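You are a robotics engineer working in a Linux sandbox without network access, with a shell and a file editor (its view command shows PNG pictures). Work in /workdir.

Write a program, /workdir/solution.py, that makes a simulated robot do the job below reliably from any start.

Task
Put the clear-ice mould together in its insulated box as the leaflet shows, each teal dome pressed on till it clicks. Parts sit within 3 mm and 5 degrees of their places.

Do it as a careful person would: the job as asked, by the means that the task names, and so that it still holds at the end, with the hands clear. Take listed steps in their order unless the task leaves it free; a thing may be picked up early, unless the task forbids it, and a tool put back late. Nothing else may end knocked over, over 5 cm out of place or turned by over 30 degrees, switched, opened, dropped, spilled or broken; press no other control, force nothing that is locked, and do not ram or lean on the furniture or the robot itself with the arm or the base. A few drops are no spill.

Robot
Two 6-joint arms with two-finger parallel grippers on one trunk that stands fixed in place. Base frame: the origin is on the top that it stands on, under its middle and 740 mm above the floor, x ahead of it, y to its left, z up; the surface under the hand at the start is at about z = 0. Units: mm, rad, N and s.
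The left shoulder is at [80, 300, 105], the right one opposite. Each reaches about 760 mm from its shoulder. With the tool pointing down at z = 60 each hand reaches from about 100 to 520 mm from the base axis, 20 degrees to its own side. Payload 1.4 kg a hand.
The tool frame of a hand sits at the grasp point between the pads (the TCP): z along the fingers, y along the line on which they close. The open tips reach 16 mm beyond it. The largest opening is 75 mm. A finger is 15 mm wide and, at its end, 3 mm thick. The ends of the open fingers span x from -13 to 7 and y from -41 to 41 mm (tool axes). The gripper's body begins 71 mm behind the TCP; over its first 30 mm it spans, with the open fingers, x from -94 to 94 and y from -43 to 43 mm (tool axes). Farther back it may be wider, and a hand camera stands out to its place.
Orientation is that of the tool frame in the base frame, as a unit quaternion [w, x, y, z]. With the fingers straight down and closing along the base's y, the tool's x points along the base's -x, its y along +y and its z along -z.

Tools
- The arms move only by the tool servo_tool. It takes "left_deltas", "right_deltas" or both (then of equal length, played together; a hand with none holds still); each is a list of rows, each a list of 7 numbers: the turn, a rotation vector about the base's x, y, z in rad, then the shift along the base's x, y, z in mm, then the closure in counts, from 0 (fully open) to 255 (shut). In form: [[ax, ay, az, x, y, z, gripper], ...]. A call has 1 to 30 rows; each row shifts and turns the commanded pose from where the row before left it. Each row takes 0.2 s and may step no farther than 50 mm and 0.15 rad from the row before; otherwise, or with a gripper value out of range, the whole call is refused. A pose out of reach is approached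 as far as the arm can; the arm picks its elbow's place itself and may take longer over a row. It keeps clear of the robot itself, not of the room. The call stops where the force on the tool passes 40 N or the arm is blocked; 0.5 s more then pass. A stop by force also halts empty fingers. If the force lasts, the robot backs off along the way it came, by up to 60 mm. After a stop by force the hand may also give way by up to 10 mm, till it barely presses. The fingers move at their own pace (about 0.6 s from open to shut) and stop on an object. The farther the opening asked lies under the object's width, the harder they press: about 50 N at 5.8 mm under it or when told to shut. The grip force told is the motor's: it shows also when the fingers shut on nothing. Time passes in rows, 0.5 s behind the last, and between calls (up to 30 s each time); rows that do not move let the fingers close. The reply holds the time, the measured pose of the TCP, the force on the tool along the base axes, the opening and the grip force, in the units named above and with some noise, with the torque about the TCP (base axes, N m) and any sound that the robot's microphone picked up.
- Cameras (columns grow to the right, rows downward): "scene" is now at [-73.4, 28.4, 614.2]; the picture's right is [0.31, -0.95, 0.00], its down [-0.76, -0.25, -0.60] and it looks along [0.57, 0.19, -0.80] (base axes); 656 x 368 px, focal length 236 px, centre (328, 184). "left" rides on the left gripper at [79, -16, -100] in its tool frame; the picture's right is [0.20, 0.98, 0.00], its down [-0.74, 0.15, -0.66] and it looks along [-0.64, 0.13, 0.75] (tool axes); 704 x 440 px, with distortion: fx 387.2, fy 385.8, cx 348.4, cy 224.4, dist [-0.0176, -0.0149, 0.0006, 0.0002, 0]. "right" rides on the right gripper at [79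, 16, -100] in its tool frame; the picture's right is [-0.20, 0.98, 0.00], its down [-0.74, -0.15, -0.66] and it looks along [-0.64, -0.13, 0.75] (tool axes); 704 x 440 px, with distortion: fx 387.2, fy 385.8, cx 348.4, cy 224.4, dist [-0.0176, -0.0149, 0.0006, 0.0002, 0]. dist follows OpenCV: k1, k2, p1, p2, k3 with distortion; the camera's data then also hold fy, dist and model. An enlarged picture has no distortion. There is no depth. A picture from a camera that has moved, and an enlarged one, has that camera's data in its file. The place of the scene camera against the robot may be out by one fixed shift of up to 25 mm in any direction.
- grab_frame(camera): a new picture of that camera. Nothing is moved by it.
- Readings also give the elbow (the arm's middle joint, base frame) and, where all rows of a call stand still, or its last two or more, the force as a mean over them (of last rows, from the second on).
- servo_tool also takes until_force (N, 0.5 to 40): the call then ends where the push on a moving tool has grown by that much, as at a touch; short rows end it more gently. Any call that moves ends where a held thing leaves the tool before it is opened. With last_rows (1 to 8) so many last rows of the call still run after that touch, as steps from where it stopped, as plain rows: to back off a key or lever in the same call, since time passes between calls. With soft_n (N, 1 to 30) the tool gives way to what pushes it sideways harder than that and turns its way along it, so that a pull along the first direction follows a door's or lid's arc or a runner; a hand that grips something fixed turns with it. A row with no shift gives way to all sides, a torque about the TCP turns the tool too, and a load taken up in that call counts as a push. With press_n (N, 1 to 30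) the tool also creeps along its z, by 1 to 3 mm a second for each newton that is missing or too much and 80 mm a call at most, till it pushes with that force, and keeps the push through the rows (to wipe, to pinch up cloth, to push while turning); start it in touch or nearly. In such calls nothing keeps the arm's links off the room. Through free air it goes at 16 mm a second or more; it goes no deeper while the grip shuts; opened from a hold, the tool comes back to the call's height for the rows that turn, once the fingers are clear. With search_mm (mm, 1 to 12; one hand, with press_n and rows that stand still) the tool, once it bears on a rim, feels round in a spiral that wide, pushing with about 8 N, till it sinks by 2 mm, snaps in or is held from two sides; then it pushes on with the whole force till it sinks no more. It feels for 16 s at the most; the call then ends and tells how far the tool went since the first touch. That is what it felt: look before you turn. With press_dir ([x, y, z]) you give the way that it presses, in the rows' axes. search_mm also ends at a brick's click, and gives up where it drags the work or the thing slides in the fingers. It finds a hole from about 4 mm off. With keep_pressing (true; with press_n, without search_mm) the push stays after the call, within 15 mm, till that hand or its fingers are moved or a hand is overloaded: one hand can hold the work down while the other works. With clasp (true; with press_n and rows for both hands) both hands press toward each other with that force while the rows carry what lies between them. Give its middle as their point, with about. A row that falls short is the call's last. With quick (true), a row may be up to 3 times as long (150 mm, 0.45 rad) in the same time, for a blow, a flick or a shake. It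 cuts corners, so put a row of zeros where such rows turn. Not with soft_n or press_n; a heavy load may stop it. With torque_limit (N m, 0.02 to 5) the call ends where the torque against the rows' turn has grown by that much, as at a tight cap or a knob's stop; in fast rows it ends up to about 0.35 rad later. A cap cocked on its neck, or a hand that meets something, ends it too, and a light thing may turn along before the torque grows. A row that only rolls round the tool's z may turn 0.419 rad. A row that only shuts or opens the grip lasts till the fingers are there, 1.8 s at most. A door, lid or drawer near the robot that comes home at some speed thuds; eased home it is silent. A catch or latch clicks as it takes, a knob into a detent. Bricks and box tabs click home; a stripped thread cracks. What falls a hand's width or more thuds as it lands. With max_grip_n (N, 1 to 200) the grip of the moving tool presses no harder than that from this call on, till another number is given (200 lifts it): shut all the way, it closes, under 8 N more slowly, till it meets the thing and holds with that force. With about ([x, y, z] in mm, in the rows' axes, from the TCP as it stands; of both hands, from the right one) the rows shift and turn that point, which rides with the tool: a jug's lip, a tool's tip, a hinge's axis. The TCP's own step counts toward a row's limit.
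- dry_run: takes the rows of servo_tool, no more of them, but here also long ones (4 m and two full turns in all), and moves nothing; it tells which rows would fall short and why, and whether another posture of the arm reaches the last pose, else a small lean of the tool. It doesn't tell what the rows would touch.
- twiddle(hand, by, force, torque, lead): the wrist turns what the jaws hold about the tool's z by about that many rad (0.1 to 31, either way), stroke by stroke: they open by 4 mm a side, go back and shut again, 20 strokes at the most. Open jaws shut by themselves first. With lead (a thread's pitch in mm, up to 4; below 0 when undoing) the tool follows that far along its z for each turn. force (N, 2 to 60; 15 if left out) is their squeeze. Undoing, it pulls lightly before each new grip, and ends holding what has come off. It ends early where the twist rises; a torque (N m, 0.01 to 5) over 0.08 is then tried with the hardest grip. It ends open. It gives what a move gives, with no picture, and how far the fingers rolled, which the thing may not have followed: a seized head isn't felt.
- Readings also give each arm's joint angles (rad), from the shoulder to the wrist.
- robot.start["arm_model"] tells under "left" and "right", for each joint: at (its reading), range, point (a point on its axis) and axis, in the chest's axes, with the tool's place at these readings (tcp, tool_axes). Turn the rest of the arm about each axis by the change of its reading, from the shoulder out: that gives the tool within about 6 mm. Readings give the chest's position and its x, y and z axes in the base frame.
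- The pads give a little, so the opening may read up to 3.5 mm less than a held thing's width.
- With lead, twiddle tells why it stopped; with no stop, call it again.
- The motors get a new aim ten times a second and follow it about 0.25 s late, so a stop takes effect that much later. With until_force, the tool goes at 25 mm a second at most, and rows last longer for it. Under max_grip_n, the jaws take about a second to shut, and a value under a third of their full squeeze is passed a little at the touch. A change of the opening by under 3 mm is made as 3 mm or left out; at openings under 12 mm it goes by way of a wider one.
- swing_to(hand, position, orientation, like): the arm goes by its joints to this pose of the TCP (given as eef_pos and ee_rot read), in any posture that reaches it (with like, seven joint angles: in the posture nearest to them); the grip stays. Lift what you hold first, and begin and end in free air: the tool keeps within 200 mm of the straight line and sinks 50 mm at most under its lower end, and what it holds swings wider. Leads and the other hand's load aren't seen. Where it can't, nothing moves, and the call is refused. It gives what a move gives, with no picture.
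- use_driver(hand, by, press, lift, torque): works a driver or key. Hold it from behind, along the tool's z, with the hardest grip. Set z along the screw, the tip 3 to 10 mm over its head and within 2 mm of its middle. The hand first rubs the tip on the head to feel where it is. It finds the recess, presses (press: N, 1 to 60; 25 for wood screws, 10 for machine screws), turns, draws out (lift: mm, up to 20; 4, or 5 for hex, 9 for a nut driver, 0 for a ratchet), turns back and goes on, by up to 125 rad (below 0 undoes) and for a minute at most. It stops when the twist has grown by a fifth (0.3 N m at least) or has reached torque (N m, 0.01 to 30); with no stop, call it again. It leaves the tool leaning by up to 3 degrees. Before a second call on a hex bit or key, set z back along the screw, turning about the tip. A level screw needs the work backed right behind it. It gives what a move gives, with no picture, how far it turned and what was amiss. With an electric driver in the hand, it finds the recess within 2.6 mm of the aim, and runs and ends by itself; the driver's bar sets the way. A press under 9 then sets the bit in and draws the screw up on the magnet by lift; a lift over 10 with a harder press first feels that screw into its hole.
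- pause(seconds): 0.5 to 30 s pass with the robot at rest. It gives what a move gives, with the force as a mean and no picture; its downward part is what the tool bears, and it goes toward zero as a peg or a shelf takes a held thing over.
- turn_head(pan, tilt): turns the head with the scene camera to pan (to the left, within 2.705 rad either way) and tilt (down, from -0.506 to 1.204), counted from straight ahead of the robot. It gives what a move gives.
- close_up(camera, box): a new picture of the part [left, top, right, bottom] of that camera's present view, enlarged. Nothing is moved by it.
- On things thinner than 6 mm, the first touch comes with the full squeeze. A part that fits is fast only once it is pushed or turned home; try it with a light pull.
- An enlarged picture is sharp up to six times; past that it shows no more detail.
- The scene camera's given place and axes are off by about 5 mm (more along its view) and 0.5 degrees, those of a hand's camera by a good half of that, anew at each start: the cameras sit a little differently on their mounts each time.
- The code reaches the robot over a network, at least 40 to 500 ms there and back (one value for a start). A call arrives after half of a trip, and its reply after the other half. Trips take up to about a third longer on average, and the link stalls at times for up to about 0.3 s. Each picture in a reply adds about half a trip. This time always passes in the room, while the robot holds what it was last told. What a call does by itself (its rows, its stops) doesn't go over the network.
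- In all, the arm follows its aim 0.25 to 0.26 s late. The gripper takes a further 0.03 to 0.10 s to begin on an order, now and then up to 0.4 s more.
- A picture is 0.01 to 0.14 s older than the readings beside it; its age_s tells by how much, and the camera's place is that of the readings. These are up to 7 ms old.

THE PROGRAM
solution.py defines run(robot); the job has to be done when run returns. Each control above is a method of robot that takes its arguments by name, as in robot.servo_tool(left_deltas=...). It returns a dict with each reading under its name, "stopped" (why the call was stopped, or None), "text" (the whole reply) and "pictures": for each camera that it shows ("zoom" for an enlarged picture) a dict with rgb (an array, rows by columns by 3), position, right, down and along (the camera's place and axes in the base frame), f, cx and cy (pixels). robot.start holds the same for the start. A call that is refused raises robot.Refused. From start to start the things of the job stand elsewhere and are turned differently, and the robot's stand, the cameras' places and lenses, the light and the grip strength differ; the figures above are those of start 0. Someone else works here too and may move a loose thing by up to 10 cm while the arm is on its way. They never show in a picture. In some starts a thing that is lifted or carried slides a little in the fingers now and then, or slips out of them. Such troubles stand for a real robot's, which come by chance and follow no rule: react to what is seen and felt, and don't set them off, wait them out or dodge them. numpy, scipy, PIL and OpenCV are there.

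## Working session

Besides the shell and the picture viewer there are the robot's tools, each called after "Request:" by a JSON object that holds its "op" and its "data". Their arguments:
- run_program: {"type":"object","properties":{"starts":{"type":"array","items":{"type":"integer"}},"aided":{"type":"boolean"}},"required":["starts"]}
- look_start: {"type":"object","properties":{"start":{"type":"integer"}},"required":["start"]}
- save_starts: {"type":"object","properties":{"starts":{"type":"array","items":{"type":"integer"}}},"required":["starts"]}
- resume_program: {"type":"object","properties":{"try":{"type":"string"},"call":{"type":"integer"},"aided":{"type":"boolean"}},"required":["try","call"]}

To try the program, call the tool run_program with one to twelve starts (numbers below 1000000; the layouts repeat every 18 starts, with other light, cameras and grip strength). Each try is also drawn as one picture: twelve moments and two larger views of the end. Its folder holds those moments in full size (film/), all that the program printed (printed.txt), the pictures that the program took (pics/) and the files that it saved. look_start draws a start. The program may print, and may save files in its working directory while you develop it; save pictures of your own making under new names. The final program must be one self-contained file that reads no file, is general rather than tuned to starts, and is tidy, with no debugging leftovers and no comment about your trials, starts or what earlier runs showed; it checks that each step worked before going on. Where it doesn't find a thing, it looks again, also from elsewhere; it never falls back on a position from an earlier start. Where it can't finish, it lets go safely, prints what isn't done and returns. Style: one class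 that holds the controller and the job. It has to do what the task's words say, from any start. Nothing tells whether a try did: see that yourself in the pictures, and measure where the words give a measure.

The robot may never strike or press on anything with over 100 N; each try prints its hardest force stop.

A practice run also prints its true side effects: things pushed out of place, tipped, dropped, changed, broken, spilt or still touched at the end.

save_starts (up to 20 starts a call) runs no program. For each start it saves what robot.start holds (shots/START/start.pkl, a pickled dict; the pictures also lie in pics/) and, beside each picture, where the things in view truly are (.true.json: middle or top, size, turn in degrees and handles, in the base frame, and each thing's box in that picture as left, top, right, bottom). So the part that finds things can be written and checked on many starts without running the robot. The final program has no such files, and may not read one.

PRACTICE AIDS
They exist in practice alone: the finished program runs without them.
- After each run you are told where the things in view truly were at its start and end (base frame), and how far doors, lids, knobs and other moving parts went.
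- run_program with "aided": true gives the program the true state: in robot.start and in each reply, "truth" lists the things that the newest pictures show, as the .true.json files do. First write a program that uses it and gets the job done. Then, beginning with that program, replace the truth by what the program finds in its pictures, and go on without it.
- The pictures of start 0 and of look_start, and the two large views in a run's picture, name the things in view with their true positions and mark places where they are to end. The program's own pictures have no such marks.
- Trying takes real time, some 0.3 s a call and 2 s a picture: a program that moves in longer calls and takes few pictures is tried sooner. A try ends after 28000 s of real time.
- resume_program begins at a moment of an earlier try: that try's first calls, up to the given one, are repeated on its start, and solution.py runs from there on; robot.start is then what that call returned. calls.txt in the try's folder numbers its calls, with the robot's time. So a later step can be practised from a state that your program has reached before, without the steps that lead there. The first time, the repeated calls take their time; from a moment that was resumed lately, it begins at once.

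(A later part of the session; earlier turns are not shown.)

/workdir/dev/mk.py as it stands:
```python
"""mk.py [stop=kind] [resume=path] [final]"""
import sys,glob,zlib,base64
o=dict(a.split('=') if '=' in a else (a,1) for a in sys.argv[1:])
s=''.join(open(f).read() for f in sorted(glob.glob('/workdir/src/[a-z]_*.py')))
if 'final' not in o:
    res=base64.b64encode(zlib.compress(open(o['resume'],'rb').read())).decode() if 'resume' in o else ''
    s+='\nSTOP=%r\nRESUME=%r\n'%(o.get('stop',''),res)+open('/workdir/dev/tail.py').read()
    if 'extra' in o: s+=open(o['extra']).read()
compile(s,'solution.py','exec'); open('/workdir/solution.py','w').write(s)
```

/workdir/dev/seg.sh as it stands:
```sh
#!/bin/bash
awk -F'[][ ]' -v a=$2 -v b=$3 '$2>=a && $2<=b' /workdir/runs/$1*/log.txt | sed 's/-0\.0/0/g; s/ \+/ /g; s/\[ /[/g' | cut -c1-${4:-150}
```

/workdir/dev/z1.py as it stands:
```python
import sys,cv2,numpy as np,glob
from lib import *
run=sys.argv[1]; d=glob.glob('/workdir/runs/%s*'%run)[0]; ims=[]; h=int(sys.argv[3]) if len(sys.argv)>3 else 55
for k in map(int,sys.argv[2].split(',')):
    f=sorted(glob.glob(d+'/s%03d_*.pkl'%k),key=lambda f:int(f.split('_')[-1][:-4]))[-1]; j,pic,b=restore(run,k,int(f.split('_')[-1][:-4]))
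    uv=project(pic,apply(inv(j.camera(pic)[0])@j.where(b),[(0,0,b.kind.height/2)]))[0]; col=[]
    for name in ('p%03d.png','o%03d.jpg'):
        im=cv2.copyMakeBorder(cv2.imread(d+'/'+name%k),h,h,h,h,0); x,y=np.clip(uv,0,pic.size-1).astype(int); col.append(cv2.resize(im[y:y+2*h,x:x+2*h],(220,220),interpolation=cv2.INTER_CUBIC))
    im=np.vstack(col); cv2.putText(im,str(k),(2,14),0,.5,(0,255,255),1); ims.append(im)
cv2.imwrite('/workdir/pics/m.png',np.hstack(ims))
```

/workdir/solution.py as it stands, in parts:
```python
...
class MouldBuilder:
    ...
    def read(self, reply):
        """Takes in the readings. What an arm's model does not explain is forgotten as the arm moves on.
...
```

View /workdir/runs/025_start99/film.png

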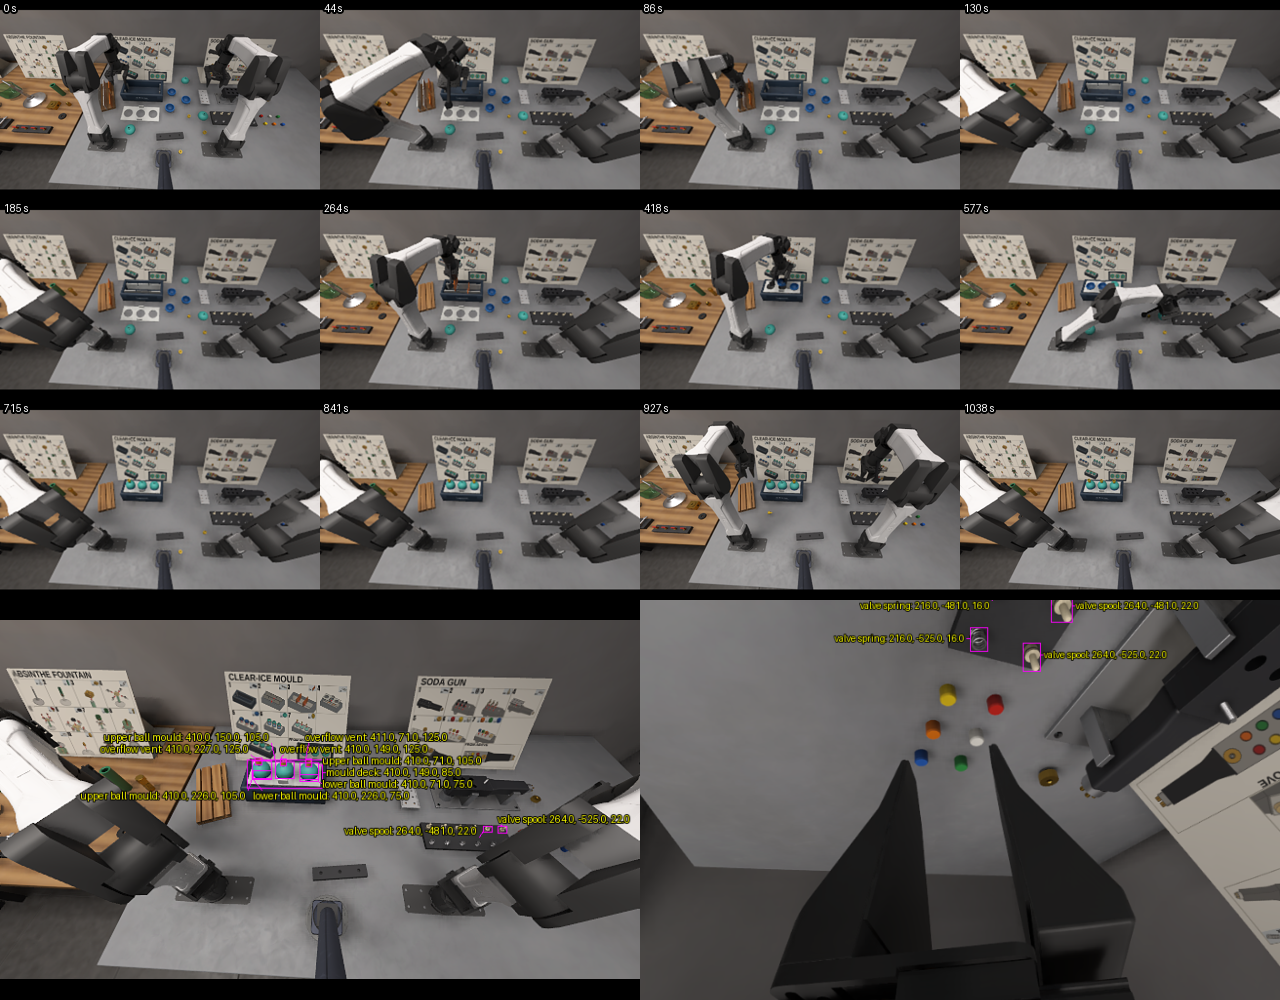

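```bash
cd /workdir/dev; ./seg.sh 025_start96 1 226 200 | grep -E "long baffle|SEATED|PLAN" | grep -v "FAIL 0.00 0 of" | cut -c1-170 | tail -62; python3 z1.py 025_start96 67
```

```text
[70 124] SEATED True (0.3 -0.4 0.3|0.2)
[70 124] PLAN long baffle left tilt 21 grip [0. 0. 42.] cost 1.3 (412.1 312.9 5.9|0.0 0.1 6.2) -> (431.6 1.8 16.5|0.0 0.1 90.0)
[71 124] o032 scene long baffle OK 0.99 329 of 334 u2 5.1 d [-0.5 0. 0. ] [0.3 -0.9 0.2] (494.4 2.1 16.6|-0.5 0.1 90.0)
[73 128] o033 left long baffle OK 0.91 126 of 139 u2 0.7 d [0.1 0.1 0.1] [1.5 1.8 -0.2] (413.3 314.4 5.9|0.1 0.1 6.3)
[75 130] o034 left long baffle OK 0.76 127 of 168 u2 1.9 d [0.1 -0. -0.1] [-4.2 0.1 0.1] (409.4 313.9 5.9|0.1 0.1 6.2)
[84 148] o035 scene long baffle held OK 0.90 311 of 347 u2 3.7 d [0.5 -0.1 -0. ] [-0.1 1. -4.2] (433.7 6.7 96.3|6.1 -1.1 -89.8)
[85 148] o036 left long baffle OK 0.98 178 of 181 u2 1.6 d [0.1 -0.1 0. ] [-0.2 0.1 0.1] (494.3 2.1 16.7|-0.4 0.1 90.0)
[85 148] o036 left long baffle held OK 0.98 112 of 114 u2 4.5 d [-0.3 -0.2 -0.2] [-0.1 -0.4 0.4] (433.3 6.6 96.6|5.9 -1.2 -90.0)
[90 154] o037 scene long baffle held OK 0.91 315 of 346 u2 2.1 d [0.1 0. -0.1] [0.5 0.8 -0.3] (433.0 1.3 81.4|6.0 -1.2 -90.0)
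[91 154] o038 left long baffle OK 0.99 194 of 196 u2 0.2 d [0. -0. 0.] [-0. 0.1 0. ] (494.4 2.1 16.7|-0.4 0.1 90.0)
[91 154] o038 left long baffle held OK 0.96 110 of 114 u2 0.3 d [-0. 0. 0.] [-0.1 -0. 0. ] (432.8 1.3 81.5|6.0 -1.3 -90.1)
[98 161] o039 left long baffle OK 0.98 194 of 197 u2 0.4 d [0. -0. -0.] [0. -0. 0.1] (494.4 2.1 16.8|-0.4 0.1 90.0)
[98 161] o039 left long baffle held OK 0.96 109 of 114 u2 0.1 d [-0. 0. 0.] [-0. -0. 0.] (432.4 2.4 80.5|5.8 -1.1 -90.0)
[102 165] o040 left long baffle OK 0.98 193 of 196 u2 0.5 d [0. -0. 0.] [-0.1 0.1 -0. ] (494.3 2.1 16.8|-0.4 0.1 90.1)
[102 165] o040 left long baffle held OK 0.96 110 of 115 u2 0.1 d [-0. 0. 0.] [-0. -0. 0.] (432.4 2.2 80.2|5.8 -1.1 -90.0)
[104 166] o041 left long baffle OK 0.98 196 of 199 u2 0.7 d [-0. -0. -0.] [-0.2 0. -0. ] (494.3 2.1 16.8|-0.4 0.1 90.1)
[104 166] o041 left long baffle held OK 0.96 110 of 115 u2 0.0 d [-0. 0. 0.] [-0. -0. 0.] (432.3 2.2 80.2|5.8 -1.1 -90.0)
[114 183] o042 left long baffle OK 0.97 191 of 196 u2 2.2 d [-0.2 0. 0.1] [-0.1 -0.7 0.1] (494.1 1.7 16.6|-0.2 0.1 90.1)
[114 183] o042 left long baffle OK 0.92 135 of 146 u2 0.5 d [0. -0. 0.1] [-0.4 0.1 0.1] (431.5 1.4 16.5|0 0.1 90.1)
[116 190] o043 scene long baffle OK 0.98 329 of 335 u2 2.8 d [-0.2 -0. -0. ] [0.3 -0.2 0.2] (494.4 2.1 16.7|-0.4 0.1 90.1)
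[116 190] o043 scene long baffle OK 1.00 225 of 225 u2 0.4 d [-0. -0. -0.] [0.1 -0.1 0.1] (431.7 1.7 16.6|-0.1 0.1 90.0)
[116 190] SEATED True (-0.1 0 0.1|0.1)
[116 190] PLAN short baffle left tilt 36 grip [0. 0. 43.] cost 1.3 (354.5 234.4 6.0|0.0 0 -173.8) -> (462.7 -37.3 16.6|0.1 0.0 -180.0)
[117 190] o044 scene long baffle OK 0.99 330 of 334 u2 4.6 d [-0.4 0. 0. ] [0.3 -0.9 0.2] (494.5 2.1 16.7|-0.5 0.1 90.0)
[117 190] o044 scene long baffle OK 0.99 223 of 225 u2 0.1 d [-0.1 -0. -0. ] [-0. -0.1 0. ] (431.8 1.8 16.5|-0.1 0.1 90.0)
[128 212] o048 left long baffle OK 0.99 269 of 273 u2 1.4 d [-0.2 0. -0. ] [0.1 -0.2 0.1] (494.6 2.1 16.7|-0.5 0.1 90.0)
[128 212] o048 left long baffle OK 0.95 82 of 86 u2 0.7 d [-0.2 -0. 0. ] [-0.1 -0.1 -0.1] (431.9 1.7 16.5|-0.2 0.1 90.0)
[136 220] o050 left long baffle OK 0.80 221 of 275 u2 0.5 d [-0. 0. 0.] [0. -0.1 0.1] (494.6 2.1 16.8|-0.5 0.1 90.0)
[136 220] o050 left long baffle OK 0.99 113 of 114 u2 0.3 d [-0.1 -0. 0. ] [-0.1 -0.1 -0. ] (432.0 1.7 16.6|-0.3 0.1 90.0)
[143 228] o051 left long baffle OK 0.99 219 of 222 u2 0.3 d [-0. 0. -0.] [0. -0.1 0. ] (494.6 2.1 16.8|-0.5 0.2 90.0)
[143 228] o051 left long baffle OK 0.99 129 of 130 u2 0.3 d [-0.1 -0. 0. ] [-0.1 -0.1 -0. ] (432.1 1.7 16.6|-0.4 0.1 90.0)
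[150 235] o052 left long baffle OK 1.00 220 of 221 u2 0.4 d [-0. -0. -0.] [-0. -0. -0.] (494.7 2.1 16.8|-0.6 0.2 90.0)
[150 235] o052 left long baffle OK 0.96 108 of 113 u2 0.9 d [-0.1 -0. -0. ] [-0. 0.1 -0. ] (432.1 1.7 16.6|-0.5 0.1 90.0)
[165 257] o053 left long baffle OK 0.97 276 of 285 u2 2.8 d [-0.6 0. 0. ] [0.2 -0.5 0.1] (494.2 2.0 16.6|-0.6 0.1 90.0)
[165 257] o053 left long baffle OK 0.95 87 of 92 u2 0.5 d [-0.3 -0. 0. ] [-0.2 0. -0. ] (431.8 1.5 16.5|-0.3 0.1 90.0)
[167 264] o054 scene long baffle OK 0.87 277 of 320 u2 0.5 d [-0. -0. 0.] [-0.1 -0.1 0. ] (494.2 2.0 16.7|-0.6 0.1 90.0)
[167 264] o054 scene long baffle OK 0.96 209 of 218 u2 0.6 d [-0. 0. -0.] [0. -0.2 0.1] (432.0 1.7 16.6|-0.3 0.1 90.0)
[167 264] SEATED True (-0.3 0.2 0.1|0.2)
[167 264] PLAN short baffle left tilt 30 grip [0. -0. 43.] cost 0.4 (486.0 248.4 5.9|0.0 -0.1 -173.8) -> (462.8 40.9 16.5|0.1 0.0 -180.0)
[168 264] o055 scene long baffle OK 0.81 261 of 321 u2 1.3 d [-0.4 0. -0. ] [0.1 -0.3 0.1] (494.1 1.9 16.6|-0.4 0.1 90.0)
[168 264] o055 scene long baffle OK 0.97 214 of 220 u2 0.2 d [-0.1 -0. -0. ] [-0.2 -0.1 0. ] (431.8 1.6 16.5|-0.1 0.1 90.0)
[179 283] o059 left long baffle OK 0.95 229 of 241 u2 0.4 d [-0.1 0. -0. ] [0. -0. 0.1] (494.1 1.9 16.7|-0.5 0.1 90.0)
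[179 283] o059 left long baffle OK 0.98 51 of 52 u2 0.2 d [-0.1 -0. 0. ] [0. 0. 0.1] (431.8 1.6 16.6|-0.2 0.1 90.0)
[186 291] o061 left long baffle OK 0.97 244 of 252 u2 0.6 d [-0. -0. 0.] [0. -0. 0.1] (494.1 1.9 16.8|-0.5 0.1 90.0)
[186 291] o061 left long baffle OK 1.00 80 of 80 u2 0.2 d [-0.1 -0. 0. ] [0. -0. 0.1] (432.0 1.6 16.7|-0.3 0.1 90.0)
[188 293] o062 left long baffle OK 0.97 242 of 250 u2 0.7 d [-0. 0. -0.] [0.1 -0.1 0.1] (494.2 1.9 16.8|-0.5 0.1 90.0)
[188 293] o062 left long baffle OK 1.00 78 of 78 u2 0.3 d [-0.1 -0. 0. ] [0. -0.1 0.1] (432.1 1.6 16.7|-0.4 0.1 90.0)
[195 301] o063 left long baffle OK 0.96 239 of 248 u2 0.4 d [-0. -0. 0.] [0.1 -0.1 0.1] (494.3 2.0 16.8|-0.5 0.1 90.0)
[195 301] o063 left long baffle OK 1.00 74 of 74 u2 0.1 d [-0.1 -0. 0. ] [-0. -0. 0.] (432.2 1.7 16.7|-0.5 0.1 90.0)
[198 304] o064 left long baffle OK 0.96 237 of 247 u2 0.9 d [-0. 0. 0.] [0.1 -0.1 0.1] (494.3 2.0 16.8|-0.6 0.1 90.0)
[198 304] o064 left long baffle OK 1.00 70 of 70 u2 0.2 d [-0.1 -0. 0. ] [-0. -0.1 0. ] (432.3 1.7 16.7|-0.5 0.1 90.0)
[209 321] o065 left long baffle OK 0.96 241 of 251 u2 2.1 d [-0.5 -0. -0. ] [0. -0.5 0.1] (494.5 1.6 16.7|-0.5 0.1 90.0)
[209 321] o065 left long baffle OK 0.98 57 of 58 u2 0.1 d [-0.2 -0. 0. ] [-0. 0. 0.] (432.1 1.6 16.6|-0.2 0.1 90.0)
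[211 327] o066 scene long baffle OK 0.80 246 of 309 u2 0.4 d [-0.1 -0. 0. ] [-0.1 -0.1 0. ] (494.6 1.7 16.7|-0.6 0.1 90.0)
[211 327] o066 scene long baffle OK 0.93 201 of 217 u2 0.4 d [-0.1 -0. -0. ] [-0.1 -0.1 0.1] (432.2 1.7 16.6|-0.2 0.1 90.0)
[211 327] SEATED True (-0.2 0.4 0.0|0.0)
[211 327] PLAN deck right tilt 21 grip [0. 43.5 17. ] cost 2.5 (173.9 103.2 -0.2|-0.1 -0.1 171.0) -> (463.1 1.9 72.6|0 0.1 90.0)
[212 327] o067 scene long baffle WIDE 0.72/0.97 298 of 307 u2 3.2 d [3.7 0. -0.1] [-0.2 3.4 -0.2] (490.7 1.6 16.4|3.7 0.2 89.9)
[212 327] o067 scene long baffle OK 0.93 201 of 215 u2 0.2 d [-0.1 -0. -0. ] [-0.2 -0.1 0. ] (432.1 1.6 16.6|-0.1 0.1 90.0)
[222 353] PLAN deck left tilt 21 grip [0. 43.5 17. ] cost 0.9 (263.8 105.1 0.1|-0.1 0 173.3) -> (463.0 1.9 72.6|0 0.1 90.0)
[223 353] o071 scene long baffle WIDE 0.72/0.97 298 of 307 u2 3.2 d [3.7 0.1 -0.1] [-0.2 3.4 -0.2] (490.6 1.6 16.4|3.7 0.2 89.9)
[223 353] o071 scene long baffle OK 0.93 201 of 215 u2 0.2 d [-0.1 -0. -0. ] [-0.2 -0.1 0. ] (432.1 1.6 16.6|-0.1 0.1 90.0)
```

View /workdir/pics/m.png

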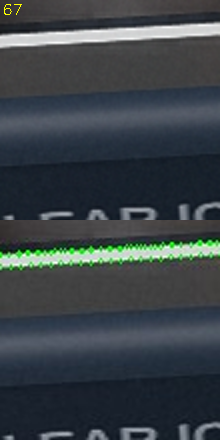

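```bash
cd /workdir; for r in 013 016 018 019 021 024 025; do dev/sum.sh $r 2>/dev/null | grep -E "==|SLIP|left the tool" | grep -B1 -E "SLIP|left the tool" | grep -v "^--" | sed 's/!stopped in row/row/; s/the held thing left the tool//' | paste -s -d' ' | sed 's/== /\n/g' | cut -c1-230; done; ls -d runs/01[3689]_* runs/021_* runs/02[45]_* | wc -l
```

```text
013_start2 354 dome r45: row 7 (right hand): ;  SLIP 367 (369.5 -4.5 188.4|5.9 -7.8 -2.8)


018_start2 342 dome l15: !thudstopped in row 9 (left hand): ; t SLIP 357 (380.8 19.9 221.9|-7.8 -14.8 -14.9) False unseen 
018_start6 391 vent l30: !thudstopped in row 5 (left hand): ; t SLIP 403 (363.3 -77.2 167.4|-8.5 -5.1 6.2) False unseen

019_start20 333 dome l15: row 1 (left hand): ; t SLIP 345 (307.9 -62.1 73.1|-0.2 -0.4 -0.3) False unseen 
019_start33 280 dome r27: !thudstopped in row 9 (right hand): ;  SLIP 291 (506.2 -126.2 230.7|-0.3 -13.8 36.4) False unseen

021_start46 31 long l33: row 5 (left hand): ; t SLIP 44 (396.9 357.3 77.9|-0.0 -0.4 13.1) False unseen 338 cup l24: row 5 (left hand): ; t SLIP 349 (338.1 -111.8 70.6|-0.4 0.6 -0.5) False unseen 
021_start53 241 cup r33: row 5 (right hand): ;  SLIP 253 (561.0 -90.2 71.0|0.3 -0.1 0.3) False unseen

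024_start75 407 vent l21: !thudstopped in row 11 (left hand): ;  SLIP 420 (363.1 179.5 184.7|1.6 8.3 158.4) False unseen 
024_start83 373 vent r30: row 5 (right hand): ;  SLIP 384 (177.7 -238.1 68.5|0.5 -0.6 -0.0) False unseen 
024_start85 31 long l36: row 5 (left hand): ; t SLIP 40 (402.0 368.6 79.0|0.3 -0.8 13.0) False unseen 217 cup r24: row 5 (right hand): ;  SLIP 227 (372.0 -182.7 70.2|0.3 0.2 -0.0) False unseen

025_start104 456 vent l27: row 5 (left hand): ; t SLIP 466 (235.2 -21.2 70.6|-0.3 -1.0 -0.2) False unseen
80
```

```bash
cd /workdir; python3 dev/mk.py final; python3 - <<'E'
import ast,re,collections
s=open('solution.py').read(); t=ast.parse(s)
names=collections.Counter(re.findall(r'[A-Za-z_]\w*',s))
defs=[n.name for n in ast.walk(t) if isinstance(n,(ast.FunctionDef,ast.ClassDef))]
defs+=[x.id for n in ast.walk(t) if isinstance(n,ast.Assign) for y in n.targets for x in ast.walk(y) if isinstance(x,ast.Name)]
defs+=[a.asname or a.name for n in ast.walk(t) if isinstance(n,(ast.Import,ast.ImportFrom)) for a in n.names]
defs+=[k.arg for n in ast.walk(t) if isinstance(n,ast.Call) and getattr(n.func,'id','') in('Record','dict','kind') for k in n.keywords if k.arg]
print('once only:',sorted({d for d in defs if names[d]<2}))
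for f in ast.walk(t):
    if isinstance(f,ast.FunctionDef):
        loads={x.id for x in ast.walk(f) if isinstance(x,ast.Name) and isinstance(x.ctx,ast.Load)}
        st={x.id for x in ast.walk(f) if isinstance(x,ast.Name) and isinstance(x.ctx,ast.Store)}|{a.arg for a in f.args.args}
        u=st-loads-{'_','self'}
        if u: print(f.name,u)
print('classes',[n.name for n in ast.walk(t) if isinstance(n,ast.ClassDef)],'lines',s.count('\n'))
E
grep -n -i -E "open\(|pickle|truth|print\(|debug|trial|\bstart [0-9]|layout|imwrite|save" solution.py; grep -n "#" solution.py | cut -c1-170 | head -70
```

```text
once only: ['__init__']
classes ['MouldBuilder'] lines 1638
492:    """The best of many trial poses, laid out along the ways in which the outline is least certain."""
497:    trials = np.stack(np.meshgrid(*grids), -1).reshape(-1, 4)
498:    trials = trials[norm(trials) < 3.4] @ ways[:4]
500:    score = np.zeros(len(trials))
505:        for i in range(0, len(trials), 2000):
506:            at = t.uv[k, None] + np.einsum('pij,tj->pti', motion[k], trials[i:i + 2000])
512:    score *= 1 - .012 * norm(trials) ** 2
515:        guesses.append(trials[score.argmax()])
516:        score[norm((trials - guesses[-1]) @ ways.T * spread) < 2.5 * cell] = 0
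1625:            print(f'Stopped: {error}.')
1633:                print(f'Not in place: {left} x {kind.name}')
21:# ---------------------------------------------------------------- poses
90:# ---------------------------------------------------------------- the arms
98:PAD = np.array([0, 0, 11.])                                     # where the pads take hold, in the tool's frame
99:STIFFNESS = np.array([80e3, 80e3, 80e3, 10e3, 10e3, 10e3])      # N mm / rad
100:FRICTION = np.array([5.5, 6, 14, 12, 11, 9]) / 1000             # rad that a joint trails its command,
101:LOAD_FRICTION = np.array([0, 1.7, 0, 0, 0, 0]) / 1000           # and more for each N m that it bears
197:# ---------------------------------------------------------------- shapes
198:# An edge is a point, its tangent and the normals of the two faces that meet there. A solid is a set of half-spaces.
199:# The tone tells whether a shape is stronger (1) or weaker (-1) in its colour than what lies behind it, or either (0).
399:# ---------------------------------------------------------------- pictures
648:# ---------------------------------------------------------------- the parts
673:        turns=pose(spin(Z, np.arange(0, 2 * np.pi, np.pi / (15 if rounded else 1)))),       # those that leave it the same
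674:        middle=height / 2,                      # the height at which its colour shows,
675:        blur=8,                                 # and how far that spreads in a plan view
677:        foot=0,                                 # its height as it is stored,
678:        groove=0,                               # and how far it may stand along its groove there
679:        sought=(7, .25 if rounded else .05),    # the doubt about a first guess of its place and turn
680:        least=.7,                               # the share of its outline that has to be found,
681:        sure=.72,                               # and the share from which on it is taken to stand upright
682:        fallen=(),                              # the angles at which it may lie on the table,
683:        rocks=False,                            # and whether it may also lie between them
684:        rests=(),                               # the angles at which it may be let go there, each with the one to which it then sinks
686:        slack=.7,                               # how well it is lined up over its seat
687:        fall=4,                                 # from how far above the seat it finds its own way in
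688:        play=(.008, .002, .003, .6, .5, .2))    # how far it may lie off the seat
714:# width: between the pads; opening, release: of the fingers to take it and to let it go;
715:# route: its poses on the way in, against the seat, each with the height from which it is lined up and sunk there.
745:# The leaflet's steps: what goes in, what carries it, and its seats on each of those.
754:# ---------------------------------------------------------------- the controller and the job
756:# An arm's errors in the filter, and how large they may be.
768:SPOTS = [(420, 300), (260, 0), (260, 500), (420, 620), (540, 0), (420, -300), (200, -200)]      # where the hands look for things
770:GUARD = 8                   # by about so much the robot keeps its hands off those bases
771:PRESS = 32                  # the hardest push on a dome
772:DETOUR = 4                  # the cost of putting a part down on the way
773:MOVES = 30                  # the most that are tried in all
803:    # ------------------------------------------------------------ the filter
975:    # ------------------------------------------------------------ looking
1117:    # ------------------------------------------------------------ room to move
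1121:        rows = [(0, 0, 0, 0, 0, 40, 700)]                                                       # the head's mast
1123:            rows.append((self.box.T[0, 3] + 220, self.box.T[1, 3], 0, 110, 150, 0, 300))       # the leaflet behind the box
1194:    # ------------------------------------------------------------ moving
1209:            turn, step = np.round(turn / n, 4), np.round(step / n, 1)       # as finely as the robot takes them
1313:    # ------------------------------------------------------------ handling a part
1460:    # ------------------------------------------------------------ planning
1522:    # ------------------------------------------------------------ the job
```

```bash
cd /workdir; sed -i 's/many trial poses/many candidate poses/; s/\btrials\b/candidates/g' src/c_vision.py; python3 dev/mk.py final; grep -c "dev harness" solution.py; awk 'length>140' solution.py | wc -l; python3 -c "import solution; print(solution.run)"; rm -rf __pycache__; md5sum solution.py; cp solution.py dev/final_v7.py
```

```text
0
0
<function run at 0x7fe8830c3100>
c4e2259e36ed659216dbc0b33b1ed842  solution.py
```

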